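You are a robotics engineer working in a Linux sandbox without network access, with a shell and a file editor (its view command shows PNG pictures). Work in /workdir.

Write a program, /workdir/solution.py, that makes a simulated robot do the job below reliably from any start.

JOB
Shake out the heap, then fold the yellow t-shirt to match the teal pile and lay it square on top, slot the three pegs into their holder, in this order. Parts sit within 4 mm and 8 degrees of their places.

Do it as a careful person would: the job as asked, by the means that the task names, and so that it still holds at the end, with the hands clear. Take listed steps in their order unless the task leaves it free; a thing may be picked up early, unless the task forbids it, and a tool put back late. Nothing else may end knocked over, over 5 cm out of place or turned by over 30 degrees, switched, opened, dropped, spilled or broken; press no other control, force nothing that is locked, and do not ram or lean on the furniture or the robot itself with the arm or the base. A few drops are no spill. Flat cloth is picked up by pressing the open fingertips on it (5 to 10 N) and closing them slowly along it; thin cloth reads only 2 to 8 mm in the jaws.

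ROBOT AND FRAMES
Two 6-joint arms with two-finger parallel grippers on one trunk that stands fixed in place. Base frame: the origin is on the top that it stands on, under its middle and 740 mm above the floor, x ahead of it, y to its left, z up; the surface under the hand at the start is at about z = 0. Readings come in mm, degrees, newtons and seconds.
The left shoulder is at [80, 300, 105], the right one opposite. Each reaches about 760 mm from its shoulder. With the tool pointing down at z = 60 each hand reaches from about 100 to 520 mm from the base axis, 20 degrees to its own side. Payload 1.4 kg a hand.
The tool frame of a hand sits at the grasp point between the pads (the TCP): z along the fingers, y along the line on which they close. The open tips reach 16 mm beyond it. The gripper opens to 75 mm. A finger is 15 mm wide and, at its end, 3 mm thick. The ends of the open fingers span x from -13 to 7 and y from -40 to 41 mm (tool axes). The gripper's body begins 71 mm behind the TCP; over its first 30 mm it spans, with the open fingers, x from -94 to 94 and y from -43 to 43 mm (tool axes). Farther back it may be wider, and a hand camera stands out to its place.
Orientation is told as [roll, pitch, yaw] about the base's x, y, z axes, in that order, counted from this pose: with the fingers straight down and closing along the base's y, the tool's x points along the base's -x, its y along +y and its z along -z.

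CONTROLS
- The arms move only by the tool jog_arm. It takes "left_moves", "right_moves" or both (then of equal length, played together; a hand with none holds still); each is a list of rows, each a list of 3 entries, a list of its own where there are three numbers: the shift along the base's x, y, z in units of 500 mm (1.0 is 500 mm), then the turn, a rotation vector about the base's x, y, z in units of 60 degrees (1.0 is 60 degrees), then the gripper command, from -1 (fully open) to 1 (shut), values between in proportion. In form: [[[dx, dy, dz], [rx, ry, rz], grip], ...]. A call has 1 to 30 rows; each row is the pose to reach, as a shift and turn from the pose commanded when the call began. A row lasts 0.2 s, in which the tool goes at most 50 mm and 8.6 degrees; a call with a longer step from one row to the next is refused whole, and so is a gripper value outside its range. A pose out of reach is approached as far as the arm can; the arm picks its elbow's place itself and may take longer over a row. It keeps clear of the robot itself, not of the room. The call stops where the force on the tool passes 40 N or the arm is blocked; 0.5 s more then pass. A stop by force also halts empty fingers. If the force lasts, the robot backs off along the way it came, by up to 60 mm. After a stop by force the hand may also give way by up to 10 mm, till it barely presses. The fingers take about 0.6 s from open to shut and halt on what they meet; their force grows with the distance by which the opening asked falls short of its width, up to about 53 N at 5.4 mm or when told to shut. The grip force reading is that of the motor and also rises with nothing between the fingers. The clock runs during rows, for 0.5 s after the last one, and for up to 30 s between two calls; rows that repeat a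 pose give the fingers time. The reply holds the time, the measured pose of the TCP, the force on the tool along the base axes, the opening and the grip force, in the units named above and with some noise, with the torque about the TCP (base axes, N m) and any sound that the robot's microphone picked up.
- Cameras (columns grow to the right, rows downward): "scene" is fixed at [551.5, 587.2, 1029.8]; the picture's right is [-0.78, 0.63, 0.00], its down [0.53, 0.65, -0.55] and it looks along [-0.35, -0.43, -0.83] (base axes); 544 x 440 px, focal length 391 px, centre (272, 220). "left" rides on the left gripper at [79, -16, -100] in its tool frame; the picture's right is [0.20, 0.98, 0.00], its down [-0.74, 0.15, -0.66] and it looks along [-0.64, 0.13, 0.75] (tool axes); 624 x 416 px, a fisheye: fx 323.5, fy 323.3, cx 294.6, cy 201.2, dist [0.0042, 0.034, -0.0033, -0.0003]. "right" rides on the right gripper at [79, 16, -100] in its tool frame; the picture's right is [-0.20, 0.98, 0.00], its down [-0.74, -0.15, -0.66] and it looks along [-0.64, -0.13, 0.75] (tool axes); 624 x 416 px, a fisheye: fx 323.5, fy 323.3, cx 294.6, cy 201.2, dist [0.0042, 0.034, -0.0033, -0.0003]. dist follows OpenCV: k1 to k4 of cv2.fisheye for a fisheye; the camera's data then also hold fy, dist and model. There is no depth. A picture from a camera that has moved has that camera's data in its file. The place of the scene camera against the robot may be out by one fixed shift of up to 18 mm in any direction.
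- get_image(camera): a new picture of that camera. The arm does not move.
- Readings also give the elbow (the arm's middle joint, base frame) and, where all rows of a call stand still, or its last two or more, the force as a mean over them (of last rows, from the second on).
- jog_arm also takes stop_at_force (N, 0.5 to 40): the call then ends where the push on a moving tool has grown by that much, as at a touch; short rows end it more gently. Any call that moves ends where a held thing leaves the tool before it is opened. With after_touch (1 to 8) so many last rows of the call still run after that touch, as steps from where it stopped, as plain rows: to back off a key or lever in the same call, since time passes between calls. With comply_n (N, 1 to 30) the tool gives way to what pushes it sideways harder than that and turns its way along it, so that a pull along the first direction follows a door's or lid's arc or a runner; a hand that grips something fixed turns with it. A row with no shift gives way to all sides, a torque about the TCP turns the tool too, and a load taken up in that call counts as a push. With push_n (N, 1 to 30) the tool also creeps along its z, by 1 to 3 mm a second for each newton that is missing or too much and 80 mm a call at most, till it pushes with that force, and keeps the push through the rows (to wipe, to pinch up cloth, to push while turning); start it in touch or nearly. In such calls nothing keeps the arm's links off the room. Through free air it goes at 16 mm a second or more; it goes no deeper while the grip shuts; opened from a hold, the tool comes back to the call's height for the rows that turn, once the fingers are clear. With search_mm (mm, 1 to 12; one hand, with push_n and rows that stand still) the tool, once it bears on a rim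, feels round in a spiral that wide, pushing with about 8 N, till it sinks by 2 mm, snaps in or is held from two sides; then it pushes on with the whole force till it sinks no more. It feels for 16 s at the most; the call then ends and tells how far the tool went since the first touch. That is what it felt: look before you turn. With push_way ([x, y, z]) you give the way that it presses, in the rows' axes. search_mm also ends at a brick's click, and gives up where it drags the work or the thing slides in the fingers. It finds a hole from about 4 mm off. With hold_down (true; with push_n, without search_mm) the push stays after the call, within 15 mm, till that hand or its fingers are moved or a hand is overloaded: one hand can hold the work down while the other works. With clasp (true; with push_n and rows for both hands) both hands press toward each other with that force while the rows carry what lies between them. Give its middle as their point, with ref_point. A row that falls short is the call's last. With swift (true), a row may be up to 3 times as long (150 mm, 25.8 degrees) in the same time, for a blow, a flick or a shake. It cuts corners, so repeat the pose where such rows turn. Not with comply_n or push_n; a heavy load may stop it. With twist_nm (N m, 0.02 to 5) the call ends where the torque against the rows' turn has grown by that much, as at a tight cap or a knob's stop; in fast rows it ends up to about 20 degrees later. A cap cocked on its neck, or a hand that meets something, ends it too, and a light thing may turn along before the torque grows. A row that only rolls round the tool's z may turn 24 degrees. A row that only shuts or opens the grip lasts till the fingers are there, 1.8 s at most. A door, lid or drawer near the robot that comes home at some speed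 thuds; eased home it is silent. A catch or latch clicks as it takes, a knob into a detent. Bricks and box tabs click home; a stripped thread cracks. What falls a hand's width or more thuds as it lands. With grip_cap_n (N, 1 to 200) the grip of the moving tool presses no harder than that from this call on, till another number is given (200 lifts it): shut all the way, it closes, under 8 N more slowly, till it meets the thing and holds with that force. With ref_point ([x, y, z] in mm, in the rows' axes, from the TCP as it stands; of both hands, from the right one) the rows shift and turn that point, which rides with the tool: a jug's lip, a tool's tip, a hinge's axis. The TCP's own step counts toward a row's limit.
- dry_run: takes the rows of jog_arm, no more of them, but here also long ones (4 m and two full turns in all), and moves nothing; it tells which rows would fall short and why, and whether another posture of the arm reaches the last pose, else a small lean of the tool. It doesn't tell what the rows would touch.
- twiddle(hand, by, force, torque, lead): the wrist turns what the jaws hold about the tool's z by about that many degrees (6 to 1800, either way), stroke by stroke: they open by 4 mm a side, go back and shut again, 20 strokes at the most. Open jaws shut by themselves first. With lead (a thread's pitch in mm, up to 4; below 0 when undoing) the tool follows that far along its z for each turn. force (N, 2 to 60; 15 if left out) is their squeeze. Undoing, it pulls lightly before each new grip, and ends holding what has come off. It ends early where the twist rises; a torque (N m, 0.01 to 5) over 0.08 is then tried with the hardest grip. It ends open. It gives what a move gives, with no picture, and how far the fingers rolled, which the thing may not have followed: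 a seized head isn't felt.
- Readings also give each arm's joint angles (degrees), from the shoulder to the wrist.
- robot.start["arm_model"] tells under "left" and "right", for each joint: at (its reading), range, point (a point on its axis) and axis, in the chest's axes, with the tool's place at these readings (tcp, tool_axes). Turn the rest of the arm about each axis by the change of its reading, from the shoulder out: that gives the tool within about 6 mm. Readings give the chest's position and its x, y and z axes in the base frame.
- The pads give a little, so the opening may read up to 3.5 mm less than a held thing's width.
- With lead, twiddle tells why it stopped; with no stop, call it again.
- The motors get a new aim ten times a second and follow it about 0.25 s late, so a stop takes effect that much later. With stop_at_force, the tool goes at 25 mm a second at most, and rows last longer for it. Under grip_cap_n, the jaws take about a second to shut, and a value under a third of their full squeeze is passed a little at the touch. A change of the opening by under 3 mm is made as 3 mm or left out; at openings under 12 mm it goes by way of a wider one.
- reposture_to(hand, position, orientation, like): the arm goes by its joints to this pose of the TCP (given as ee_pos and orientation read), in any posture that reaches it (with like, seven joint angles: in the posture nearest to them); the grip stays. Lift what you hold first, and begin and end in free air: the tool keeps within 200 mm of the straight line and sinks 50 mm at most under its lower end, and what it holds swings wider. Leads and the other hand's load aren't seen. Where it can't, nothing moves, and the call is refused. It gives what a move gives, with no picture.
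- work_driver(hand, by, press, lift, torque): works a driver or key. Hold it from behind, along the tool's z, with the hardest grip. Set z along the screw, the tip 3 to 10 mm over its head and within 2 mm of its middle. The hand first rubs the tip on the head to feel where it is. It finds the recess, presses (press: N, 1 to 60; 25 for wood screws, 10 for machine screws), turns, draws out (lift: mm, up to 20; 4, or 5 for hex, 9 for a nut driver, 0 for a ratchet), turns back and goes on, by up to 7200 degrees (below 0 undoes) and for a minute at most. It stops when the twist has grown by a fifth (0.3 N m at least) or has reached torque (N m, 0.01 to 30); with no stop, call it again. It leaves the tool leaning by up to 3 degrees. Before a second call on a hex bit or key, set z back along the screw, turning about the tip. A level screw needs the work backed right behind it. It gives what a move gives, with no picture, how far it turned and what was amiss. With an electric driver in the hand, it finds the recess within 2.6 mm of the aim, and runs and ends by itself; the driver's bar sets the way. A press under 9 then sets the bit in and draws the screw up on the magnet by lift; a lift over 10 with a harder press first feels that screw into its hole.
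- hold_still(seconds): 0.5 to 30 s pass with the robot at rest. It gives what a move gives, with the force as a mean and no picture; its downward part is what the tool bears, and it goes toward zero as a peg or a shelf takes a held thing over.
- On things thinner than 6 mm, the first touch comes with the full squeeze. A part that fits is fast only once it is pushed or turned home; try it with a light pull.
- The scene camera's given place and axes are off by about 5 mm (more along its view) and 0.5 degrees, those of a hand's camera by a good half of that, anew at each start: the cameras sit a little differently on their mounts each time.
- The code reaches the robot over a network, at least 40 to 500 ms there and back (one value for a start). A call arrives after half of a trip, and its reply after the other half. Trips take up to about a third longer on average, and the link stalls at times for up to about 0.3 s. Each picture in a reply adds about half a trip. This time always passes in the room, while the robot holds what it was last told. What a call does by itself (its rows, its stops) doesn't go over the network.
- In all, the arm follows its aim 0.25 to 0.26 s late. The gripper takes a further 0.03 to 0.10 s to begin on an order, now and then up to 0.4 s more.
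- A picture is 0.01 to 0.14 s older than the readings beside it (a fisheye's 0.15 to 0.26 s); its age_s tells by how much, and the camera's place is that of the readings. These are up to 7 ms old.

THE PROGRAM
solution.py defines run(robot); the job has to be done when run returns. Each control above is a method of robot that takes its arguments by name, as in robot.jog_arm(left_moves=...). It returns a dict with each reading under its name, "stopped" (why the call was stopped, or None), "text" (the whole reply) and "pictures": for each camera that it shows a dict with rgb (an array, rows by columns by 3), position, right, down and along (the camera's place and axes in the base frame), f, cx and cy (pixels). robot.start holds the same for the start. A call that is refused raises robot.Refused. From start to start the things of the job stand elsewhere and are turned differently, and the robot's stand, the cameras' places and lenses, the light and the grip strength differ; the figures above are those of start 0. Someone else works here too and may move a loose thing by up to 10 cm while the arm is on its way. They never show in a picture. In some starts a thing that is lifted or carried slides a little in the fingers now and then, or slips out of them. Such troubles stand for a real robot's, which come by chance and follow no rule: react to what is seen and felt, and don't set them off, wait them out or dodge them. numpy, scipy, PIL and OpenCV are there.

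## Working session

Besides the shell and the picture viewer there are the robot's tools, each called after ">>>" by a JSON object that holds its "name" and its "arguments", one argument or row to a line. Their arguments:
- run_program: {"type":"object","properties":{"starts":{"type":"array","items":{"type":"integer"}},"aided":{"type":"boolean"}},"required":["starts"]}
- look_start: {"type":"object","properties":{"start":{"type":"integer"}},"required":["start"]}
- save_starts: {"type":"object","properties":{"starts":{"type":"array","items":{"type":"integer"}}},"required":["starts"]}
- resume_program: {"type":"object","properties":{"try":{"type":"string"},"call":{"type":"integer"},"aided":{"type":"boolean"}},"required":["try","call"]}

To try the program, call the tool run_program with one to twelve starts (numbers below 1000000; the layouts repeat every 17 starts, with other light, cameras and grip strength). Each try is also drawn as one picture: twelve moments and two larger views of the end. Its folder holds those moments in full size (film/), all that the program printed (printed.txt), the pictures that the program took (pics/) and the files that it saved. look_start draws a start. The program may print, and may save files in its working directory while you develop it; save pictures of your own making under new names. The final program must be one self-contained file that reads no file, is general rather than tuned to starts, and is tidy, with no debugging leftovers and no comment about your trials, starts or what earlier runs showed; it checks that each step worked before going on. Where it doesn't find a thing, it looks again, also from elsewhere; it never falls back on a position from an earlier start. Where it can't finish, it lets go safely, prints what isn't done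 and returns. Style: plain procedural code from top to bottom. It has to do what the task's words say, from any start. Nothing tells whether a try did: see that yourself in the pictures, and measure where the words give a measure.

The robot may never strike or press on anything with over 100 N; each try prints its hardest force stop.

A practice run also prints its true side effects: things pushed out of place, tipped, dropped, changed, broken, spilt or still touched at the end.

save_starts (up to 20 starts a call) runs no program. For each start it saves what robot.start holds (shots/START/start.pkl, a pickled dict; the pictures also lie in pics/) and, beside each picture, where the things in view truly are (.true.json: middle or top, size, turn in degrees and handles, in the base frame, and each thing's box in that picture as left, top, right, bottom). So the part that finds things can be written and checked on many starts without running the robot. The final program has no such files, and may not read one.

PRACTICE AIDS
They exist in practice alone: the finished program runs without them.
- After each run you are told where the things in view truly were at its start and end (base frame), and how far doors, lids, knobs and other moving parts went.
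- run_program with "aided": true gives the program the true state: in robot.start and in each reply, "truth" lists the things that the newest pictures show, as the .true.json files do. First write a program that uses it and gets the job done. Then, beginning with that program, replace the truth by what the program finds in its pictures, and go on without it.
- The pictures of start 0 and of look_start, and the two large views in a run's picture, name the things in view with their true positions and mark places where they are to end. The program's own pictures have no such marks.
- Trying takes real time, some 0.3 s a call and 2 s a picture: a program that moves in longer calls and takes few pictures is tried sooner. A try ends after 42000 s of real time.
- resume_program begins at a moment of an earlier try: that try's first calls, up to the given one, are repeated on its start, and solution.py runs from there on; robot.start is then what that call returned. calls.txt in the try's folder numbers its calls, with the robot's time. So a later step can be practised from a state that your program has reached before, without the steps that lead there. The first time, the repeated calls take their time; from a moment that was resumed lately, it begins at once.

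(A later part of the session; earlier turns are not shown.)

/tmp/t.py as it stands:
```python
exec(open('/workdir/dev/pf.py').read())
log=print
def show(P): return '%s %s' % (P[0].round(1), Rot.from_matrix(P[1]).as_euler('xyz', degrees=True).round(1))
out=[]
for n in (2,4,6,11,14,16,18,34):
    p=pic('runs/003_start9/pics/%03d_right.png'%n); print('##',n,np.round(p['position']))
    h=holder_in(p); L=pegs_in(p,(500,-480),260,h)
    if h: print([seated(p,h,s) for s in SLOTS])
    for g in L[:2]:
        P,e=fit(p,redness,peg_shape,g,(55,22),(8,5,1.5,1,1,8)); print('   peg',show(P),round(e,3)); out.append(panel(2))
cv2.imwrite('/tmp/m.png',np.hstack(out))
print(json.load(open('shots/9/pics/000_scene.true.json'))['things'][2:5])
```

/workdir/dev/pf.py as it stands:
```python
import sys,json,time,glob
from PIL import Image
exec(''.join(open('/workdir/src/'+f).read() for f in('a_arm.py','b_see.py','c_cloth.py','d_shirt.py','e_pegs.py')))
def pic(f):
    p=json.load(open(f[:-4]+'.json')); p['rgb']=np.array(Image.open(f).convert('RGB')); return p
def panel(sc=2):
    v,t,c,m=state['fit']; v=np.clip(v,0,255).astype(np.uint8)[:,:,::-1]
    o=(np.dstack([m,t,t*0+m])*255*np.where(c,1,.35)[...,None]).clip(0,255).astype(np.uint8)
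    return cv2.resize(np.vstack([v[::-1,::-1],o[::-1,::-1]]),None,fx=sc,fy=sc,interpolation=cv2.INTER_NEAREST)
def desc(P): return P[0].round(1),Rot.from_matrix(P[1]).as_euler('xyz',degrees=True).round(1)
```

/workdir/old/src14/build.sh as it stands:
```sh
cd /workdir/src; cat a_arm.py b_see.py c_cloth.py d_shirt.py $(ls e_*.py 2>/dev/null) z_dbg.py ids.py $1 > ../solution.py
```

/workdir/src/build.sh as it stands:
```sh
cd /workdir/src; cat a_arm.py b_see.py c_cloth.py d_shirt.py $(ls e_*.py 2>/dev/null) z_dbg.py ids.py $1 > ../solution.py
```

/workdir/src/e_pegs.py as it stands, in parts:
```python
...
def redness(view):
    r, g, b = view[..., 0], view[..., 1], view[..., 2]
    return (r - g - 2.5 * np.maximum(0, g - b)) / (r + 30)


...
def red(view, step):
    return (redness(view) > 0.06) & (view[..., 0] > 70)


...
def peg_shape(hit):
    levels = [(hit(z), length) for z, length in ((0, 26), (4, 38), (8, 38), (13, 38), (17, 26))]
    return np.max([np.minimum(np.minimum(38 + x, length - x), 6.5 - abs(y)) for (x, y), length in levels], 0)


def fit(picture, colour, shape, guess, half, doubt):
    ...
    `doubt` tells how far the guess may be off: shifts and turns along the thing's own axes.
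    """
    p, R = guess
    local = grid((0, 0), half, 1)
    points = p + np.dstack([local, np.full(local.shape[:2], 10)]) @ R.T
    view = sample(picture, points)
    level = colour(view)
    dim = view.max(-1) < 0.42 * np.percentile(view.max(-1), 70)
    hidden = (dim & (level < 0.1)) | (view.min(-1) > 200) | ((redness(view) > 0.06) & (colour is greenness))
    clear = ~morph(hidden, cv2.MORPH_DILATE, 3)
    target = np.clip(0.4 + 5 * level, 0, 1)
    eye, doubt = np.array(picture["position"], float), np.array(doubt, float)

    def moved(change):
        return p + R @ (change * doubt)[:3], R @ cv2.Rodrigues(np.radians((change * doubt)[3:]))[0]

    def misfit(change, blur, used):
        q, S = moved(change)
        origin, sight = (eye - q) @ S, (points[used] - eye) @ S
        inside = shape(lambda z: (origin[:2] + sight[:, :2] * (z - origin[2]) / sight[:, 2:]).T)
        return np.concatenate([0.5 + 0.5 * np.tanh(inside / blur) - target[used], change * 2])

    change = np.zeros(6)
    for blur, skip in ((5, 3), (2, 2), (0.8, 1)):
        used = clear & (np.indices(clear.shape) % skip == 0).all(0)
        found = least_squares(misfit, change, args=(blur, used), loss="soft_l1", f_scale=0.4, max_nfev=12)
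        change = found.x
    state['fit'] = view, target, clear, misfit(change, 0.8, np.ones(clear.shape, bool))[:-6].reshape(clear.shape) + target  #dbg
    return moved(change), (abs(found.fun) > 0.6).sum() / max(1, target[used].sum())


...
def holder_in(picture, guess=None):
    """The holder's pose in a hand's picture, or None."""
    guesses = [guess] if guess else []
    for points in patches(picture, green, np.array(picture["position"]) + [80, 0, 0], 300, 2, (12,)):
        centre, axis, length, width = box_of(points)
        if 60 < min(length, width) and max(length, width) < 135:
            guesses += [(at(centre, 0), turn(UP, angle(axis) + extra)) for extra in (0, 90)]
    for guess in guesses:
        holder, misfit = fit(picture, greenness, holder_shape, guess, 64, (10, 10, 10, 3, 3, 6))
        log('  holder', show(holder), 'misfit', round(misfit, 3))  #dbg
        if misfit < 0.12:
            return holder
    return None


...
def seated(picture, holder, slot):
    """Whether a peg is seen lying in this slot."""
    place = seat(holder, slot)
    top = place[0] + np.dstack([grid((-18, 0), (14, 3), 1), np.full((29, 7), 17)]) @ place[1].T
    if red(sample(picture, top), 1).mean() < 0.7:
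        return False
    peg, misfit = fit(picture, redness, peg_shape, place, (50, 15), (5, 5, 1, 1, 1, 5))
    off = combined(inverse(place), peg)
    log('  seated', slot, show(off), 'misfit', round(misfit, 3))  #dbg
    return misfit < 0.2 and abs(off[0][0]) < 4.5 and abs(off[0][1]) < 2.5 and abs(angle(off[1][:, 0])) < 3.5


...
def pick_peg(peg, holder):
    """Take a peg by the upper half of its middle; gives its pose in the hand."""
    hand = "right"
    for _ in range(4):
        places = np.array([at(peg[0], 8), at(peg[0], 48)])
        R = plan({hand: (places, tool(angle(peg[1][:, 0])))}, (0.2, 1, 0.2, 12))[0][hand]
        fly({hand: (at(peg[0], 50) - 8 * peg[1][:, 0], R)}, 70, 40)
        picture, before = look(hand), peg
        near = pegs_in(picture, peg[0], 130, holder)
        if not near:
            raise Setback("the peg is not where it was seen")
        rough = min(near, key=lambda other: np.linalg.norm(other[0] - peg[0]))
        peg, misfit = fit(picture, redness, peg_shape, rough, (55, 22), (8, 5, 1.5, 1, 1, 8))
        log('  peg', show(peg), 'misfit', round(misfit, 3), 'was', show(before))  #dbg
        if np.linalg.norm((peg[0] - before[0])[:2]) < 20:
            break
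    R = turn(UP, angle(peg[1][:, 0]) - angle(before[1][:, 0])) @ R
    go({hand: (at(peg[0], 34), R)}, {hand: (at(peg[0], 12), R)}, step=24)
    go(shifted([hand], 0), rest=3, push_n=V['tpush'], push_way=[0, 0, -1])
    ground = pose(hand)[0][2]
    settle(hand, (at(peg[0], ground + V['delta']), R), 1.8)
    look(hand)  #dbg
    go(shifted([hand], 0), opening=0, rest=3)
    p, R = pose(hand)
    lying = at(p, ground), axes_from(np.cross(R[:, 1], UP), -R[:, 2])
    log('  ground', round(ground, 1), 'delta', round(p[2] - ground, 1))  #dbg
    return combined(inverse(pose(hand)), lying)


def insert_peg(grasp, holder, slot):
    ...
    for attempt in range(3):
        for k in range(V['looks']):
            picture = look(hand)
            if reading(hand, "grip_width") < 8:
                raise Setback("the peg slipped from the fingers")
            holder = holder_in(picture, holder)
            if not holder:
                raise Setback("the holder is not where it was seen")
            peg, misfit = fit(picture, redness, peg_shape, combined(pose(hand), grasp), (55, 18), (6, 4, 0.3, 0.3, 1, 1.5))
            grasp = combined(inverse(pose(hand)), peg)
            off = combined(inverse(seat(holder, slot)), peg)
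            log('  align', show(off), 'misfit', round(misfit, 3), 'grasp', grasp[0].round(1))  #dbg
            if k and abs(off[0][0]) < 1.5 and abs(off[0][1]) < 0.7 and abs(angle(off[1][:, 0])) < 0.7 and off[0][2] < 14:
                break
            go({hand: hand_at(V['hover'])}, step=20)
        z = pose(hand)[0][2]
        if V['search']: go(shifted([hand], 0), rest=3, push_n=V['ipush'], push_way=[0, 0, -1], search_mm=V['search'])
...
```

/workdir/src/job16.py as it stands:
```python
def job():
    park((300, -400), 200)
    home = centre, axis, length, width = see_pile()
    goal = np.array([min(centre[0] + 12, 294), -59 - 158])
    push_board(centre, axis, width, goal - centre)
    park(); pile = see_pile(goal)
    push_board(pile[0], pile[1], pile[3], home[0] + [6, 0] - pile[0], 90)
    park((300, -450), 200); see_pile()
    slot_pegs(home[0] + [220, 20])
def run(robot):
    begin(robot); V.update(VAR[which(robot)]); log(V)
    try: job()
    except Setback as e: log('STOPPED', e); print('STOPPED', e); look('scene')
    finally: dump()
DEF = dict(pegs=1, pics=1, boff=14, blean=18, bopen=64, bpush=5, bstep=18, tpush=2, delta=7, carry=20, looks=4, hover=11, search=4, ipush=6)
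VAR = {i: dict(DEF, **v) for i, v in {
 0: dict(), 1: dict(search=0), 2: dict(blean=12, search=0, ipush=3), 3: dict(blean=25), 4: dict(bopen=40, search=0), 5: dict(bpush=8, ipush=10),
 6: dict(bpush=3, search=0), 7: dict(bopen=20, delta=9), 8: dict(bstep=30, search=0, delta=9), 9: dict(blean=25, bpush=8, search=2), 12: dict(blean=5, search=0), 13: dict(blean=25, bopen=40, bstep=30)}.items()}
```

View /tmp/m.png

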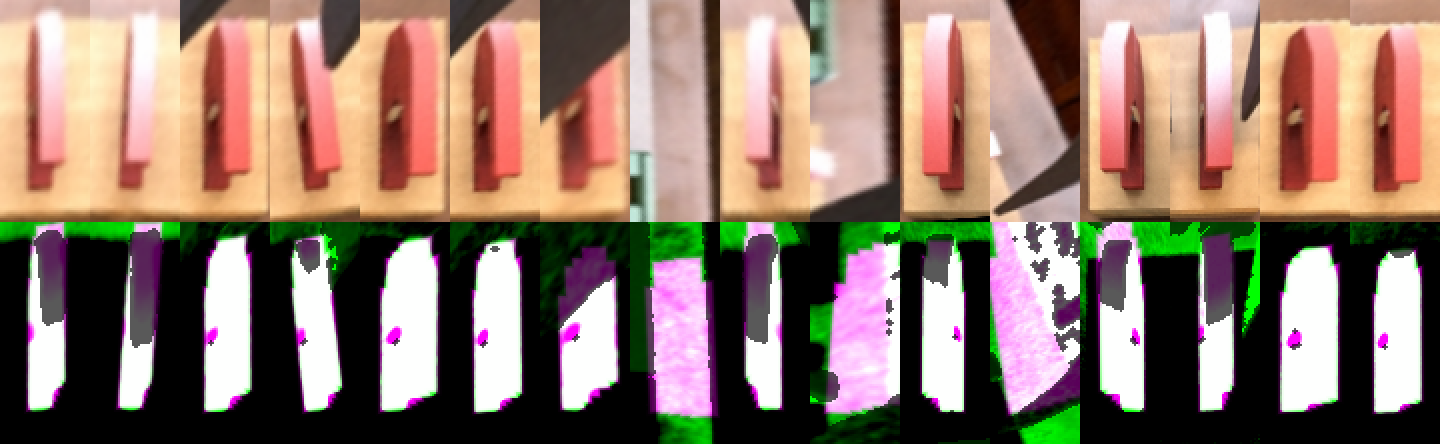

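```bash
cd /workdir; python3 - <<'E'
s=open('/workdir/src/e_pegs.py').read()
s=s.replace("return (r - g - 2.5 * np.maximum(0, g - b)) / (r + 30)","return (r - g - 2.5 * np.maximum(0, g - b)) / (r + 30) - 0.12")
s=s.replace("(redness(view) > 0.06) & (view[..., 0] > 70)","(redness(view) > 0.08) & (view[..., 0] > 70)")
s=s.replace("    hidden = (dim & (level < 0.1)) | (view.min(-1) > 200) | ((redness(view) > 0.06) & (colour is greenness))\n",
"""    glare = (view.min(-1) > 215) | ((view.min(-1) > 150) & (redness(view) > -0.1))
    hidden = (dim & (level < 0.1)) | glare | (red(view, 1) & (colour is greenness))
""")
s=s.replace("change * 2]","change * 2.5]").replace('loss="soft_l1", f_scale=0.4, ','')
s=s.replace("        return np.concatenate([0.5 + 0.5 * np.tanh(inside / blur) - target[used], change * 2.5])","        wrong = 0.5 + 0.5 * np.tanh(inside / blur) - target[used]\n        return np.concatenate([np.tanh(1.5 * wrong) * blur / 1.5, change * 2.5])")
s=s.replace("misfit(change, 0.8, np.ones(clear.shape, bool))[:-6].reshape(clear.shape) + target","np.arctanh(misfit(change, 0.8, np.ones(clear.shape, bool))[:-6].reshape(clear.shape) * 1.5 / .8) / 1.5 + target")
s=s.replace("(abs(found.fun) > 0.6).sum()","(abs(found.fun) > 0.38).sum()")
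s=s.replace("(8, 5, 1.5, 1, 1, 8)","(8, 5, 1, 0.3, 0.5, 8)").replace("(5, 5, 1, 1, 1, 5)","(5, 5, 0.3, 0.2, 0.3, 5)").replace("(6, 4, 0.3, 0.3, 1, 1.5)","(6, 4, 0.2, 0.1, 0.5, 1.5)")
open('/workdir/src/e_pegs.py','w').write(s)
E
python3 /tmp/t.py | head -90
```

```text
## 2 [ 236. -428.  284.]
  holder [ 496.6 -416.2   -0.8] [-1.2  0.1 -2.8] misfit 0.106
  red [ 470. -560.    0.] 0 41 16
  red [ 465. -608.    0.] 0 34 19
  red [ 746. -380.    0.] 0 28 20
  red [ 465. -512.    0.] 0 32 12
[False, False, False]
   peg [ 495.6 -563.5    8.1] [-0.2  0.1 -4.8] 0.396
   peg [ 494.9 -612.8    8.4] [-0.1  0.  -5.2] 0.22
## 4 [ 329. -428.  241.]
  holder [ 498.  -407.4   -2.7] [-1.   0.5 -2.2] misfit 0.031
  red [ 490. -600.    0.] -2 83 21
  red [ 486. -552.    0.] -4 73 18
  red [ 480. -504.    0.] -5 57 15
[False, False, False]
   peg [ 493.4 -601.9    7.9] [-0.1  0.1 -4.8] 0.194
   peg [ 494.4 -554.1    7.9] [-0.2  0.  -5.7] 0.173
## 6 [ 365. -401.  204.]
  holder [ 496.5 -404.9   -2. ] [-1.6  0.4 -2.5] misfit 0.036
  red [ 490. -598.    0.] -3 83 26
  red [ 490. -550.    0.] -4 81 22
  red [ 474. -501.    0.] -2 47 18
[False, False, False]
   peg [ 492.1 -600.1    7.8] [-0.1 -0.  -4.3] 0.147
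   peg [ 493.  -551.3    7.7] [-0.1  0.1 -4.8] 0.174
## 11 [ 272. -344.  250.]
  holder [ 492.7 -412.4   -3.6] [-2.3  0.4 -2.6] misfit 0.022
  red [ 473. -604.    0.] -5 61 24
[False, False, False]
   peg [ 490.4 -606.1    8.1] [-0.   0.1 -3.6] 0.26
## 14 [ 228. -594.  250.]
  holder [ 500.7 -416.5  -12.1] [-1.4  0.6 -0.9] misfit 0.064
  red [ 462. -518.    0.] 0 35 15
  red [ 457. -608.    0.] 0 26 11
  red [ 455. -563.    0.] 14 24 10
[False, False, False]
   peg [ 492.5 -517.1    8.1] [ 0.2  0.1 -0.7] 0.341
   peg [ 492.6 -608.2    8.3] [-0.   0.1 -0.7] 0.089
## 16 [ 395. -560.  147.]
  holder [ 510.9 -401.6   -1.8] [-1.3 -0.8 -1.8] misfit 0.051
  red [ 502. -500.    0.] -1 77 19
  red [ 488. -597.    0.] -4 55 15
  red [ 489. -547.    0.] 0 54 14
[False, False, False]
   peg [ 506.9 -499.8    7.9] [ 0.1 -0.1 -1.6] 0.052
   peg [ 504.4 -598.9    7.8] [-0.2  0.  -4.6] 0.04
## 18 [ 396. -557.  109.]
  red [ 491. -501.    0.] -2 74 21
  red [ 473. -592.    0.] 0 42 16
  red [ 474. -544.    0.] 0 43 13
   peg [ 499.3 -500.4    7.7] [ 0.1 -0.  -1.3] 0.127
   peg [ 497.6 -594.1    7.7] [-0.2  0.  -5. ] 0.23
## 34 [ 409. -375.  177.]
  holder [ 496.8 -399.2   -0.9] [-1.4 -0.  -2.4] misfit 0.014
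  red [ 491. -544.    0.] -3 79 27
  red [ 491. -497.    0.] -4 77 22
  red [ 496. -400.    0.] -2 80 20
  seated 0.0 [ 0.1 -1.3  0. ] [0.  0.  3.3] misfit 0.22
[False, np.False_, False]
   peg [ 492.4 -546.8    7.7] [-0.1  0.  -3.9] 0.121
   peg [ 494.  -498.3    7.6] [-0.1  0.  -4.3] 0.139
[{'name': 'red peg', 'centre': [497.0, -587.0, 17.0], 'size': [13.0, 76.0, 17.0], 'yaw': 90.0, 'tilt': 0, 'foot_top_z': [8.0, 25.0], 'box': [254, 372, 291, 404]}, {'name': 'red peg', 'centre': [497.0, -540.0, 17.0], 'size': [13.0, 76.0, 17.0], 'yaw': 90.0, 'tilt': 0, 'foot_top_z': [8.0, 25.0], 'box': [269, 353, 305, 383]}, {'name': 'red peg', 'centre': [497.0, -493.0, 17.0], 'size': [13.0, 76.0, 17.0], 'yaw': 90.0, 'tilt': 0, 'foot_top_z': [8.0, 25.0], 'box': [283, 337, 318, 364]}]
```

View /tmp/m.png

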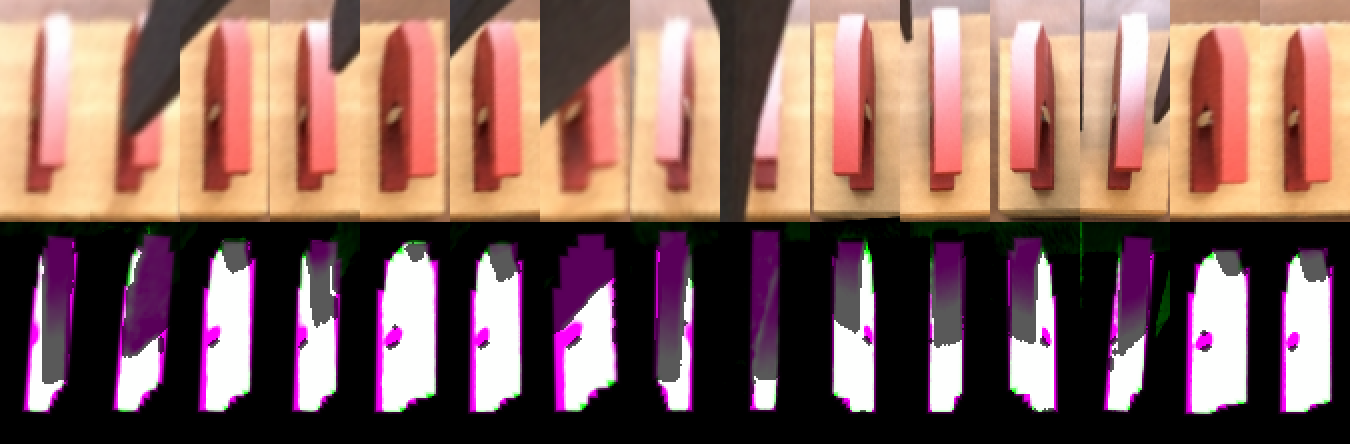

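```bash
cd /workdir; python3 - <<'E'
s=open('/workdir/src/e_pegs.py').read()
s=s.replace("((0, 26), (4, 38), (8, 38), (13, 38), (17, 26))","((0.5, 10), (3, 28), (8.5, 38), (14, 28), (16.5, 10))").replace("6.5 - abs(y)","6 - abs(y)").replace("(6, 4, 0.2, 0.1, 0.5, 1.5)","(6, 4, 0.2, 0.1, 0.3, 0.2)")
s=s.replace("if misfit < 0.12:","if misfit < 0.15:")
open('/workdir/src/e_pegs.py','w').write(s)
E
python3 /tmp/t.py | grep -E "peg|seated"| cut -c1-100; sh src/build.sh job16.py; python3 -c "exec(open('solution.py').read())"
```

```text
   peg [ 495.4 -563.4    8.2] [-0.1  0.  -3.2] 0.154
   peg [ 494.5 -612.1    8.4] [-0.1 -0.  -4.1] 0.154
   peg [ 493.2 -601.9    8.1] [-0.1 -0.  -3.3] 0.103
   peg [ 494.3 -553.5    8. ] [-0.1  0.  -3.6] 0.123
   peg [ 492.3 -600.1    8.3] [-0.1 -0.2 -2.8] 0.113
   peg [ 492.8 -551.3    8. ] [-0.1 -0.  -3.1] 0.09
   peg [ 489.8 -607.3    8.2] [-0.   0.1 -4.2] 0.18
   peg [ 492.1 -517.3    8.2] [ 0.1  0.1 -2.3] 0.15
   peg [ 492.2 -608.6    8.3] [-0.   0.1 -0.5] 0.077
   peg [ 506.6 -500.5    8.2] [-0.  -0.  -3.1] 0.062
   peg [ 504.1 -598.7    8.1] [ 0.   0.  -3.9] 0.023
   peg [ 498.8 -500.8    8.1] [ 0.  -0.  -3.1] 0.069
   peg [ 497.  -594.4    7.9] [-0.1  0.  -4.4] 0.079
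  seated 0.0 [ 1.6 -0.9  0. ] [ 0.  -0.   4.1] misfit 0.288
   peg [ 492.7 -546.8    8.2] [-0.1 -0.1 -2.3] 0.084
   peg [ 494.  -498.2    7.9] [-0.1 -0.  -2.6] 0.076
[{'name': 'red peg', 'centre': [497.0, -587.0, 17.0], 'size': [13.0, 76.0, 17.0], 'yaw': 90.0, 'tilt
```

>>> {"name": "run_program", "arguments": {
  "starts": [0,1,2,3,4,5,6,7,8,9,12,13],
  "aided": true
}}

```text
start 0: the program ran to its end; ended at 267 s after 153 calls; force stops 0; side effects: none; picture: runs/015_start0/film.png
truly, at the start (base frame, mm): yellow t-shirt middle [357.0, 336.0, 33.0], its own corners (two of the hem, then the upper outer ends) [[292.0, 333.0, 2.0], [347.0, 331.0, 1.0], [385.0, 238.0, 1.0], [300.0, 414.0, 6.0]], the middle of its top edge [439.0, 330.0, 2.0], 20% lying open; peg holder middle [497.0, -245.0, 8.0], turned 90.0 degrees; red peg middle [495.0, -444.0, 17.0], turned 80.0 degrees; red peg middle [503.0, -398.0, 17.0], turned 80.0 degrees; red peg middle [511.0, -351.0, 17.0], turned 80.0 degrees; folded teal t-shirt middle [282.0, -361.0, 39.0], turned 92.0 degrees; folded teal t-shirt middle [283.0, -365.0, 18.0], turned 90.0 degrees; laundry board middle [285.0, -364.0, 4.0], turned 91.0 degrees; clothes peg board middle [503.0, -398.0, 4.0], turned 80.0 degrees; checked napkin middle [223.0, -572.0, 25.0], its own corners [[254.0, -575.0, 1.0], [195.0, -499.0, 5.0], [148.0, -575.0, 39.0], [313.0, -604.0, 2.0]], 20% lying open
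truly, at the end (base frame, mm): yellow t-shirt middle [357.0, 336.0, 33.0], its own corners (two of the hem, then the upper outer ends) [[292.0, 333.0, 2.0], [347.0, 331.0, 1.0], [385.0, 238.0, 1.0], [300.0, 414.0, 6.0]], the middle of its top edge [439.0, 330.0, 2.0], 20% lying open; peg holder middle [508.0, -254.0, 8.0], turned 88.0 degrees; red peg middle [509.0, -284.0, 17.0], turned 88.0 degrees; red peg middle [509.0, -254.0, 17.0], turned 88.0 degrees; red peg middle [510.0, -224.0, 17.0], turned 88.0 degrees; clothes peg board middle [503.0, -398.0, 4.0], turned 80.0 degrees; folded teal t-shirt middle [288.0, -393.0, 39.0], turned 92.0 degrees; laundry board middle [290.0, -367.0, 4.0], turned 89.0 degrees; folded teal t-shirt middle [289.0, -391.0, 18.0], turned 89.0 degrees; checked napkin middle [224.0, -547.0, 16.0], its own corners [[248.0, -592.0, 1.0], [156.0, -560.0, 4.0], [180.0, -576.0, 29.0], [337.0, -490.0, 5.0]], 25% lying open

start 1: the program ran to its end; ended at 223 s after 182 calls; force stops 1, the hardest at 43 N; side effects: tee board was pushed out of place; picture: runs/015_start1/film.png
truly, at the start (base frame, mm): yellow t-shirt middle [347.0, 174.0, 33.0], its own corners (two of the hem, then the upper outer ends) [[412.0, 177.0, 2.0], [357.0, 179.0, 1.0], [319.0, 272.0, 1.0], [404.0, 96.0, 6.0]], the middle of its top edge [265.0, 180.0, 2.0], 20% lying open; peg holder middle [500.0, -392.0, 8.0], turned 86.0 degrees; red peg middle [501.0, -587.0, 17.0], turned 93.0 degrees; red peg middle [498.0, -540.0, 17.0], turned 93.0 degrees; red peg middle [496.0, -493.0, 17.0], turned 93.0 degrees; folded teal t-shirt middle [275.0, -494.0, 39.0], turned 96.0 degrees; folded teal t-shirt middle [274.0, -501.0,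 18.0], turned 93.0 degrees; laundry board middle [278.0, -497.0, 4.0], turned 95.0 degrees; checked napkin middle [223.0, -722.0, 25.0], its own corners [[254.0, -725.0, 1.0], [195.0, -649.0, 5.0], [148.0, -725.0, 39.0], [313.0, -754.0, 2.0]], 20% lying open; clothes peg board middle [498.0, -540.0, 4.0], turned 93.0 degrees
truly, at the end (base frame, mm): yellow t-shirt middle [347.0, 174.0, 33.0], its own corners (two of the hem, then the upper outer ends) [[412.0, 177.0, 2.0], [357.0, 179.0, 1.0], [319.0, 272.0, 1.0], [404.0, 96.0, 6.0]], the middle of its top edge [265.0, 180.0, 2.0], 20% lying open; peg holder middle [584.0, -152.0, 8.0], turned 83.0 degrees; red peg middle [501.0, -587.0, 17.0], turned 93.0 degrees; red peg middle [571.0, -218.0, 9.0], turned -96.0 degrees; red peg middle [579.0, -181.0, 17.0], turned 83.0 degrees; clothes peg board middle [498.0, -540.0, 4.0], turned 93.0 degrees; laundry board middle [275.0, -409.0, 4.0], turned 89.0 degrees; folded teal t-shirt middle [269.0, -501.0, 39.0], turned 88.0 degrees; folded teal t-shirt middle [271.0, -501.0, 15.0], turned 86.0 degrees
STOPPED not all pegs are in the holder

start 2: the program ran to its end; ended at 164 s after 127 calls; force stops 1, the hardest at 40 N; side effects: none; picture: runs/015_start2/film.png
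truly, at the start (base frame, mm): yellow t-shirt middle [357.0, 186.0, 33.0], its own corners (two of the hem, then the upper outer ends) [[292.0, 183.0, 2.0], [347.0, 181.0, 1.0], [385.0, 88.0, 1.0], [300.0, 264.0, 6.0]], the middle of its top edge [439.0, 180.0, 2.0], 20% lying open; peg holder middle [494.0, -391.0, 8.0], turned 91.0 degrees; red peg middle [490.0, -585.0, 17.0], turned 87.0 degrees; red peg middle [493.0, -538.0, 17.0], turned 87.0 degrees; red peg middle [495.0, -491.0, 17.0], turned 87.0 degrees; folded teal t-shirt middle [284.0, -519.0, 39.0], turned 90.0 degrees; folded teal t-shirt middle [285.0, -522.0, 18.0], turned 88.0 degrees; laundry board middle [287.0, -522.0, 4.0], turned 89.0 degrees; checked napkin middle [223.0, -722.0, 25.0], its own corners [[254.0, -725.0, 1.0], [195.0, -649.0, 5.0], [148.0, -725.0, 39.0], [313.0, -754.0, 2.0]], 20% lying open; clothes peg board middle [493.0, -538.0, 4.0], turned 87.0 degrees
truly, at the end (base frame, mm): yellow t-shirt middle [357.0, 186.0, 33.0], its own corners (two of the hem, then the upper outer ends) [[292.0, 183.0, 2.0], [347.0, 181.0, 1.0], [385.0, 88.0, 1.0], [300.0, 264.0, 6.0]], the middle of its top edge [439.0, 180.0, 2.0], 20% lying open; peg holder middle [491.0, -408.0, 8.0], turned 103.0 degrees; red peg middle [486.0, -439.0, 23.0], turned 36.0 degrees; red peg middle [490.0, -409.0, 17.0], turned 103.0 degrees; red peg middle [484.0, -380.0, 17.0], turned 103.0 degrees; clothes peg board middle [501.0, -544.0, 4.0], turned 88.0 degrees; folded teal t-shirt middle [294.0, -492.0, 18.0], turned 98.0 degrees; folded teal t-shirt middle [294.0, -485.0, 39.0], turned 101.0 degrees; laundry board middle [298.0, -492.0, 4.0], turned 99.0 degrees; checked napkin middle [224.0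, -721.0, 22.0], its own corners [[254.0, -725.0, 1.0], [195.0, -648.0, 6.0], [153.0, -730.0, 43.0], [313.0, -754.0, 2.0]], 20% lying open
STOPPED not all pegs are in the holder

start 3: the program ran to its end; ended at 382 s after 226 calls; force stops 7, the hardest at 48 N; side effects: none; picture: runs/015_start3/film.png
truly, at the start (base frame, mm): yellow t-shirt middle [357.0, 186.0, 33.0], its own corners (two of the hem, then the upper outer ends) [[292.0, 183.0, 2.0], [347.0, 181.0, 1.0], [385.0, 88.0, 1.0], [300.0, 264.0, 6.0]], the middle of its top edge [439.0, 180.0, 2.0], 20% lying open; peg holder middle [493.0, -392.0, 8.0], turned 84.0 degrees; red peg middle [497.0, -587.0, 17.0], turned 90.0 degrees; red peg middle [497.0, -540.0, 17.0], turned 90.0 degrees; red peg middle [497.0, -493.0, 17.0], turned 90.0 degrees; folded teal t-shirt middle [282.0, -498.0, 39.0], turned 91.0 degrees; folded teal t-shirt middle [284.0, -501.0, 18.0], turned 89.0 degrees; laundry board middle [285.0, -501.0, 4.0], turned 90.0 degrees; checked napkin middle [223.0, -722.0, 25.0], its own corners [[254.0, -725.0, 1.0], [195.0, -649.0, 5.0], [148.0, -725.0, 39.0], [313.0, -754.0, 2.0]], 20% lying open; clothes peg board middle [497.0, -540.0, 4.0], turned 90.0 degrees; goods board middle [282.0, 325.0, -236.0], turned 90.0 degrees; seeder beak board middle [257.0, -625.0, -232.0], turned 90.0 degrees; cup board middle [337.0, 130.0, -225.0], turned 90.0 degrees; seeder cover board middle [257.0, -365.0, -230.0], turned 90.0 degrees
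truly, at the end (base frame, mm): yellow t-shirt middle [357.0, 186.0, 33.0], its own corners (two of the hem, then the upper outer ends) [[292.0, 183.0, 2.0], [347.0, 181.0, 1.0], [385.0, 88.0, 1.0], [300.0, 264.0, 6.0]], the middle of its top edge [439.0, 180.0, 2.0], 20% lying open; peg holder middle [508.0, -411.0, 8.0], turned 83.0 degrees; red peg middle [511.0, -380.0, 34.0], turned 83.0 degrees; red peg middle [510.0, -411.0, 17.0], turned 83.0 degrees; red peg middle [514.0, -381.0, 17.0], turned 83.0 degrees; clothes peg board middle [497.0, -541.0, 4.0], turned 89.0 degrees; laundry board middle [251.0, -495.0, 4.0], turned 68.0 degrees; folded teal t-shirt middle [245.0, -501.0, 39.0], turned 69.0 degrees; folded teal t-shirt middle [248.0, -507.0, 18.0], turned 67.0 degrees; seeder cover board middle [257.0, -365.0, -230.0], turned 90.0 degrees
STOPPED not all pegs are in the holder

start 4: the program ran to its end; ended at 108 s after 109 calls; force stops 2, the hardest at 43 N; side effects: tee board was pushed out of place; picture: runs/015_start4/film.png
truly, at the start (base frame, mm): yellow t-shirt middle [347.0, 174.0, 33.0], its own corners (two of the hem, then the upper outer ends) [[412.0, 177.0, 2.0], [357.0, 179.0, 1.0], [319.0, 272.0, 1.0], [404.0, 96.0, 6.0]], the middle of its top edge [265.0, 180.0, 2.0], 20% lying open; peg holder middle [497.0, -395.0, 8.0], turned 90.0 degrees; red peg middle [499.0, -588.0, 17.0], turned 90.0 degrees; red peg middle [499.0, -541.0, 17.0], turned 90.0 degrees; red peg middle [499.0, -494.0, 17.0], turned 90.0 degrees; folded teal t-shirt middle [277.0, -469.0, 39.0], turned 95.0 degrees; folded teal t-shirt middle [276.0, -475.0, 18.0], turned 93.0 degrees; laundry board middle [280.0, -471.0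, 4.0], turned 94.0 degrees; checked napkin middle [223.0, -722.0, 25.0], its own corners [[254.0, -725.0, 1.0], [195.0, -649.0, 5.0], [148.0, -725.0, 39.0], [313.0, -754.0, 2.0]], 20% lying open; clothes peg board middle [499.0, -541.0, 4.0], turned 90.0 degrees
truly, at the end (base frame, mm): yellow t-shirt middle [347.0, 174.0, 33.0], its own corners (two of the hem, then the upper outer ends) [[412.0, 177.0, 2.0], [357.0, 179.0, 1.0], [319.0, 272.0, 1.0], [404.0, 96.0, 6.0]], the middle of its top edge [265.0, 180.0, 2.0], 20% lying open; peg holder middle [528.0, 10.0, 8.0], turned 90.0 degrees; red peg middle [499.0, -588.0, 17.0], turned 90.0 degrees; red peg middle [533.0, -51.0, 9.0], turned 91.0 degrees; red peg middle [529.0, 40.0, 17.0], turned 90.0 degrees; folded teal t-shirt middle [283.0, -236.0, 39.0], turned 94.0 degrees; folded teal t-shirt middle [282.0, -241.0, 18.0], turned 92.0 degrees; laundry board middle [286.0, -242.0, 4.0], turned 93.0 degrees; clothes peg board middle [499.0, -541.0, 4.0], turned 90.0 degrees
STOPPED the holder or a peg is not in sight

start 5: the program ran to its end; ended at 130 s after 100 calls; force stops 2, the hardest at 40 N; side effects: none; picture: runs/015_start5/film.png
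truly, at the start (base frame, mm): yellow t-shirt middle [357.0, 186.0, 33.0], its own corners (two of the hem, then the upper outer ends) [[292.0, 183.0, 2.0], [347.0, 181.0, 1.0], [385.0, 88.0, 1.0], [300.0, 264.0, 6.0]], the middle of its top edge [439.0, 180.0, 2.0], 20% lying open; peg holder middle [497.0, -395.0, 8.0], turned 90.0 degrees; red peg middle [505.0, -593.0, 17.0], turned 95.0 degrees; red peg middle [500.0, -546.0, 17.0], turned 95.0 degrees; red peg middle [496.0, -500.0, 17.0], turned 95.0 degrees; folded teal t-shirt middle [282.0, -486.0, 39.0], turned 89.0 degrees; folded teal t-shirt middle [284.0, -488.0, 18.0], turned 87.0 degrees; laundry board middle [285.0, -489.0, 4.0], turned 88.0 degrees; checked napkin middle [223.0, -722.0, 25.0], its own corners [[254.0, -725.0, 1.0], [195.0, -649.0, 5.0], [148.0, -725.0, 39.0], [313.0, -754.0, 2.0]], 20% lying open; clothes peg board middle [500.0, -546.0, 4.0], turned 95.0 degrees
truly, at the end (base frame, mm): yellow t-shirt middle [357.0, 186.0, 33.0], its own corners (two of the hem, then the upper outer ends) [[292.0, 183.0, 2.0], [347.0, 181.0, 1.0], [385.0, 88.0, 1.0], [300.0, 264.0, 6.0]], the middle of its top edge [439.0, 180.0, 2.0], 20% lying open; peg holder middle [497.0, -405.0, 8.0], turned 94.0 degrees; red peg middle [505.0, -593.0, 17.0], turned 95.0 degrees; red peg middle [497.0, -404.0, 19.0], turned 94.0 degrees; red peg middle [493.0, -374.0, 17.0], turned 94.0 degrees; clothes peg board middle [500.0, -546.0, 4.0], turned 95.0 degrees; folded teal t-shirt middle [262.0, -505.0, 39.0], turned 85.0 degrees; folded teal t-shirt middle [264.0, -502.0, 18.0], turned 82.0 degrees; laundry board middle [267.0, -492.0, 4.0], turned 84.0 degrees; checked napkin middle [224.0,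 -721.0, 20.0], its own corners [[253.0, -724.0, 1.0], [196.0, -647.0, 6.0], [155.0, -731.0, 45.0], [313.0, -754.0, 2.0]], 20% lying open
STOPPED not all pegs are in the holder

start 6: the program ran to its end; ended at 110 s after 87 calls; force stops 3, the hardest at 40 N; side effects: none; picture: runs/015_start6/film.png
truly, at the start (base frame, mm): yellow t-shirt middle [357.0, 186.0, 33.0], its own corners (two of the hem, then the upper outer ends) [[292.0, 183.0, 2.0], [347.0, 181.0, 1.0], [385.0, 88.0, 1.0], [300.0, 264.0, 6.0]], the middle of its top edge [439.0, 180.0, 2.0], 20% lying open; peg holder middle [497.0, -395.0, 8.0], turned 90.0 degrees; red peg middle [497.0, -587.0, 17.0], turned 90.0 degrees; red peg middle [497.0, -540.0, 17.0], turned 90.0 degrees; red peg middle [497.0, -493.0, 17.0], turned 90.0 degrees; folded teal t-shirt middle [287.0, -481.0, 39.0], turned 87.0 degrees; folded teal t-shirt middle [288.0, -481.0, 18.0], turned 85.0 degrees; laundry board middle [289.0, -484.0, 4.0], turned 86.0 degrees; checked napkin middle [223.0, -722.0, 25.0], its own corners [[254.0, -725.0, 1.0], [195.0, -649.0, 5.0], [148.0, -725.0, 39.0], [313.0, -754.0, 2.0]], 20% lying open; clothes peg board middle [497.0, -540.0, 4.0], turned 90.0 degrees
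truly, at the end (base frame, mm): yellow t-shirt middle [357.0, 186.0, 33.0], its own corners (two of the hem, then the upper outer ends) [[292.0, 183.0, 2.0], [347.0, 181.0, 1.0], [385.0, 88.0, 1.0], [300.0, 264.0, 6.0]], the middle of its top edge [439.0, 180.0, 2.0], 20% lying open; peg holder middle [497.0, -396.0, 8.0], turned 90.0 degrees; red peg middle [497.0, -587.0, 17.0], turned 90.0 degrees; red peg middle [496.0, -395.0, 17.0], turned 90.0 degrees; red peg middle [495.0, -365.0, 21.0], turned 90.0 degrees; clothes peg board middle [497.0, -540.0, 4.0], turned 90.0 degrees; folded teal t-shirt middle [291.0, -478.0, 39.0], turned 91.0 degrees; folded teal t-shirt middle [293.0, -481.0, 18.0], turned 89.0 degrees; laundry board middle [294.0, -479.0, 4.0], turned 91.0 degrees; checked napkin middle [225.0, -721.0, 20.0], its own corners [[253.0, -725.0, 1.0], [197.0, -646.0, 9.0], [155.0, -724.0, 46.0], [313.0, -754.0, 2.0]], 20% lying open
STOPPED not all pegs are in the holder

start 7: the program ran to its end; ended at 245 s after 158 calls; force stops 2, the hardest at 40 N; side effects: tee board was pushed out of place; picture: runs/015_start7/film.png
truly, at the start (base frame, mm): yellow t-shirt middle [357.0, 186.0, 33.0], its own corners (two of the hem, then the upper outer ends) [[292.0, 183.0, 2.0], [347.0, 181.0, 1.0], [385.0, 88.0, 1.0], [300.0, 264.0, 6.0]], the middle of its top edge [439.0, 180.0, 2.0], 20% lying open; peg holder middle [508.0, -397.0, 8.0], turned 94.0 degrees; red peg middle [499.0, -595.0, 17.0], turned 94.0 degrees; red peg middle [496.0, -548.0, 17.0], turned 94.0 degrees; red peg middle [493.0, -501.0, 17.0], turned 94.0 degrees; folded teal t-shirt middle [281.0, -501.0, 39.0], turned 88.0 degrees; folded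 teal t-shirt middle [282.0, -502.0, 18.0], turned 86.0 degrees; laundry board middle [283.0, -504.0, 4.0], turned 87.0 degrees; checked napkin middle [223.0, -722.0, 25.0], its own corners [[254.0, -725.0, 1.0], [195.0, -649.0, 5.0], [148.0, -725.0, 39.0], [313.0, -754.0, 2.0]], 20% lying open; clothes peg board middle [496.0, -548.0, 4.0], turned 94.0 degrees
truly, at the end (base frame, mm): yellow t-shirt middle [357.0, 186.0, 33.0], its own corners (two of the hem, then the upper outer ends) [[292.0, 183.0, 2.0], [347.0, 181.0, 1.0], [385.0, 88.0, 1.0], [300.0, 264.0, 6.0]], the middle of its top edge [439.0, 180.0, 2.0], 20% lying open; peg holder middle [513.0, -425.0, 8.0], turned 99.0 degrees; red peg middle [502.0, -604.0, 17.0], turned 96.0 degrees; red peg middle [517.0, -454.0, 17.0], turned 99.0 degrees; red peg middle [509.0, -395.0, 17.0], turned 99.0 degrees; clothes peg board middle [497.0, -558.0, 4.0], turned 96.0 degrees; checked napkin middle [223.0, -722.0, 25.0], its own corners [[254.0, -725.0, 1.0], [195.0, -649.0, 5.0], [148.0, -725.0, 39.0], [313.0, -754.0, 2.0]], 20% lying open; laundry board middle [271.0, -282.0, 4.0], turned 105.0 degrees; folded teal t-shirt middle [258.0, -256.0, 18.0], turned 106.0 degrees
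STOPPED not all pegs are in the holder

start 8: the program ran to its end; ended at 115 s after 120 calls; force stops 2, the hardest at 40 N; side effects: tee board was pushed out of place; picture: runs/015_start8/film.png
truly, at the start (base frame, mm): yellow t-shirt middle [347.0, 174.0, 33.0], its own corners (two of the hem, then the upper outer ends) [[412.0, 177.0, 2.0], [357.0, 179.0, 1.0], [319.0, 272.0, 1.0], [404.0, 96.0, 6.0]], the middle of its top edge [265.0, 180.0, 2.0], 20% lying open; peg holder middle [497.0, -396.0, 8.0], turned 86.0 degrees; red peg middle [497.0, -587.0, 17.0], turned 90.0 degrees; red peg middle [497.0, -540.0, 17.0], turned 90.0 degrees; red peg middle [497.0, -493.0, 17.0], turned 90.0 degrees; folded teal t-shirt middle [284.0, -476.0, 39.0], turned 95.0 degrees; folded teal t-shirt middle [283.0, -482.0, 18.0], turned 92.0 degrees; laundry board middle [287.0, -479.0, 4.0], turned 93.0 degrees; checked napkin middle [223.0, -722.0, 25.0], its own corners [[254.0, -725.0, 1.0], [195.0, -649.0, 5.0], [148.0, -725.0, 39.0], [313.0, -754.0, 2.0]], 20% lying open; clothes peg board middle [497.0, -540.0, 4.0], turned 90.0 degrees
truly, at the end (base frame, mm): yellow t-shirt middle [347.0, 174.0, 33.0], its own corners (two of the hem, then the upper outer ends) [[412.0, 177.0, 2.0], [357.0, 179.0, 1.0], [319.0, 272.0, 1.0], [404.0, 96.0, 6.0]], the middle of its top edge [265.0, 180.0, 2.0], 20% lying open; peg holder middle [497.0, -409.0, 8.0], turned 88.0 degrees; red peg middle [497.0, -587.0, 17.0], turned 90.0 degrees; red peg middle [497.0, -540.0, 17.0], turned 90.0 degrees; red peg middle [500.0, -378.0, 19.0], turned 88.0 degrees; clothes peg board middle [497.0, -540.0, 4.0], turned 90.0 degrees; folded teal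 t-shirt middle [261.0, -448.0, 16.0], turned 81.0 degrees; folded teal t-shirt middle [257.0, -456.0, 38.0], turned 82.0 degrees; laundry board middle [275.0, -332.0, 4.0], turned 96.0 degrees
STOPPED not all pegs are in the holder

start 9: the program ran to its end; ended at 174 s after 121 calls; force stops 3, the hardest at 41 N; side effects: tee board was pushed out of place; picture: runs/015_start9/film.png
truly, at the start (base frame, mm): yellow t-shirt middle [357.0, 186.0, 33.0], its own corners (two of the hem, then the upper outer ends) [[292.0, 183.0, 2.0], [347.0, 181.0, 1.0], [385.0, 88.0, 1.0], [300.0, 264.0, 6.0]], the middle of its top edge [439.0, 180.0, 2.0], 20% lying open; peg holder middle [497.0, -395.0, 8.0], turned 90.0 degrees; red peg middle [497.0, -587.0, 17.0], turned 90.0 degrees; red peg middle [497.0, -540.0, 17.0], turned 90.0 degrees; red peg middle [497.0, -493.0, 17.0], turned 90.0 degrees; folded teal t-shirt middle [278.0, -443.0, 39.0], turned 88.0 degrees; folded teal t-shirt middle [279.0, -444.0, 18.0], turned 86.0 degrees; laundry board middle [280.0, -446.0, 4.0], turned 87.0 degrees; checked napkin middle [223.0, -722.0, 25.0], its own corners [[254.0, -725.0, 1.0], [195.0, -649.0, 5.0], [148.0, -725.0, 39.0], [313.0, -754.0, 2.0]], 20% lying open; clothes peg board middle [497.0, -540.0, 4.0], turned 90.0 degrees
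truly, at the end (base frame, mm): yellow t-shirt middle [357.0, 186.0, 33.0], its own corners (two of the hem, then the upper outer ends) [[292.0, 183.0, 2.0], [347.0, 181.0, 1.0], [385.0, 88.0, 1.0], [300.0, 264.0, 6.0]], the middle of its top edge [439.0, 180.0, 2.0], 20% lying open; peg holder middle [496.0, -408.0, 8.0], turned 94.0 degrees; red peg middle [499.0, -437.0, 19.0], turned 94.0 degrees; red peg middle [498.0, -407.0, 21.0], turned 94.0 degrees; red peg middle [496.0, -377.0, 21.0], turned 95.0 degrees; clothes peg board middle [497.0, -540.0, 4.0], turned 90.0 degrees; folded teal t-shirt middle [297.0, -195.0, 18.0], turned 82.0 degrees; folded teal t-shirt middle [296.0, -197.0, 39.0], turned 85.0 degrees; laundry board middle [298.0, -200.0, 4.0], turned 84.0 degrees; checked napkin middle [224.0, -719.0, 22.0], its own corners [[254.0, -725.0, 1.0], [197.0, -645.0, 2.0], [162.0, -729.0, 22.0], [313.0, -754.0, 2.0]], 20% lying open
STOPPED not all pegs are in the holder

start 12: the program ran to its end; ended at 144 s after 129 calls; force stops 0; side effects: none; picture: runs/015_start12/film.png
truly, at the start (base frame, mm): yellow t-shirt middle [347.0, 324.0, 33.0], its own corners (two of the hem, then the upper outer ends) [[412.0, 327.0, 2.0], [357.0, 329.0, 1.0], [319.0, 422.0, 1.0], [404.0, 246.0, 6.0]], the middle of its top edge [265.0, 330.0, 2.0], 20% lying open; peg holder middle [513.0, -240.0, 8.0], turned 84.0 degrees; red peg middle [509.0, -446.0, 17.0], turned 88.0 degrees; red peg middle [511.0, -399.0, 17.0], turned 88.0 degrees; red peg middle [512.0, -352.0, 17.0], turned 88.0 degrees; folded teal t-shirt middle [280.0, -321.0, 39.0], turned 92.0 degrees; folded teal t-shirt middle [282.0, -325.0, 18.0], turned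 89.0 degrees; laundry board middle [283.0, -324.0, 4.0], turned 91.0 degrees; clothes peg board middle [511.0, -399.0, 4.0], turned 88.0 degrees; checked napkin middle [223.0, -572.0, 25.0], its own corners [[254.0, -575.0, 1.0], [195.0, -499.0, 5.0], [148.0, -575.0, 39.0], [313.0, -604.0, 2.0]], 20% lying open
truly, at the end (base frame, mm): yellow t-shirt middle [347.0, 324.0, 33.0], its own corners (two of the hem, then the upper outer ends) [[412.0, 327.0, 2.0], [357.0, 329.0, 1.0], [319.0, 422.0, 1.0], [404.0, 246.0, 6.0]], the middle of its top edge [265.0, 330.0, 2.0], 20% lying open; peg holder middle [517.0, -243.0, 8.0], turned 83.0 degrees; red peg middle [515.0, -274.0, 17.0], turned 83.0 degrees; red peg middle [519.0, -244.0, 17.0], turned 83.0 degrees; red peg middle [523.0, -214.0, 17.0], turned 83.0 degrees; clothes peg board middle [511.0, -399.0, 4.0], turned 88.0 degrees; folded teal t-shirt middle [276.0, -322.0, 39.0], turned 92.0 degrees; folded teal t-shirt middle [278.0, -325.0, 18.0], turned 89.0 degrees; laundry board middle [280.0, -327.0, 4.0], turned 90.0 degrees

start 13: the program ran to its end; ended at 243 s after 142 calls; force stops 1, the hardest at 40 N; side effects: tee pile was pushed out of place; tee board was pushed out of place; picture: runs/015_start13/film.png
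truly, at the start (base frame, mm): yellow t-shirt middle [347.0, 174.0, 33.0], its own corners (two of the hem, then the upper outer ends) [[412.0, 177.0, 2.0], [357.0, 179.0, 1.0], [319.0, 272.0, 1.0], [404.0, 96.0, 6.0]], the middle of its top edge [265.0, 180.0, 2.0], 20% lying open; peg holder middle [505.0, -397.0, 8.0], turned 88.0 degrees; red peg middle [489.0, -597.0, 17.0], turned 89.0 degrees; red peg middle [489.0, -550.0, 17.0], turned 89.0 degrees; red peg middle [490.0, -503.0, 17.0], turned 89.0 degrees; folded teal t-shirt middle [279.0, -495.0, 39.0], turned 89.0 degrees; folded teal t-shirt middle [280.0, -497.0, 18.0], turned 87.0 degrees; laundry board middle [281.0, -498.0, 4.0], turned 88.0 degrees; checked napkin middle [223.0, -722.0, 25.0], its own corners [[254.0, -725.0, 1.0], [195.0, -649.0, 5.0], [148.0, -725.0, 39.0], [313.0, -754.0, 2.0]], 20% lying open; clothes peg board middle [489.0, -550.0, 4.0], turned 89.0 degrees
truly, at the end (base frame, mm): yellow t-shirt middle [347.0, 174.0, 33.0], its own corners (two of the hem, then the upper outer ends) [[412.0, 177.0, 2.0], [357.0, 179.0, 1.0], [319.0, 272.0, 1.0], [404.0, 96.0, 6.0]], the middle of its top edge [265.0, 180.0, 2.0], 20% lying open; peg holder middle [510.0, -406.0, 8.0], turned 93.0 degrees; red peg middle [508.0, -377.0, 19.0], turned 93.0 degrees; red peg middle [510.0, -435.0, 17.0], turned 93.0 degrees; red peg middle [512.0, -406.0, 17.0], turned 93.0 degrees; clothes peg board middle [489.0, -550.0, 4.0], turned 89.0 degrees; laundry board middle [242.0, -397.0, 4.0], turned 88.0 degrees; folded teal t-shirt middle [230.0, -460.0, 39.0], turned 80.0 degrees
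STOPPED not all pegs are in the holder
```

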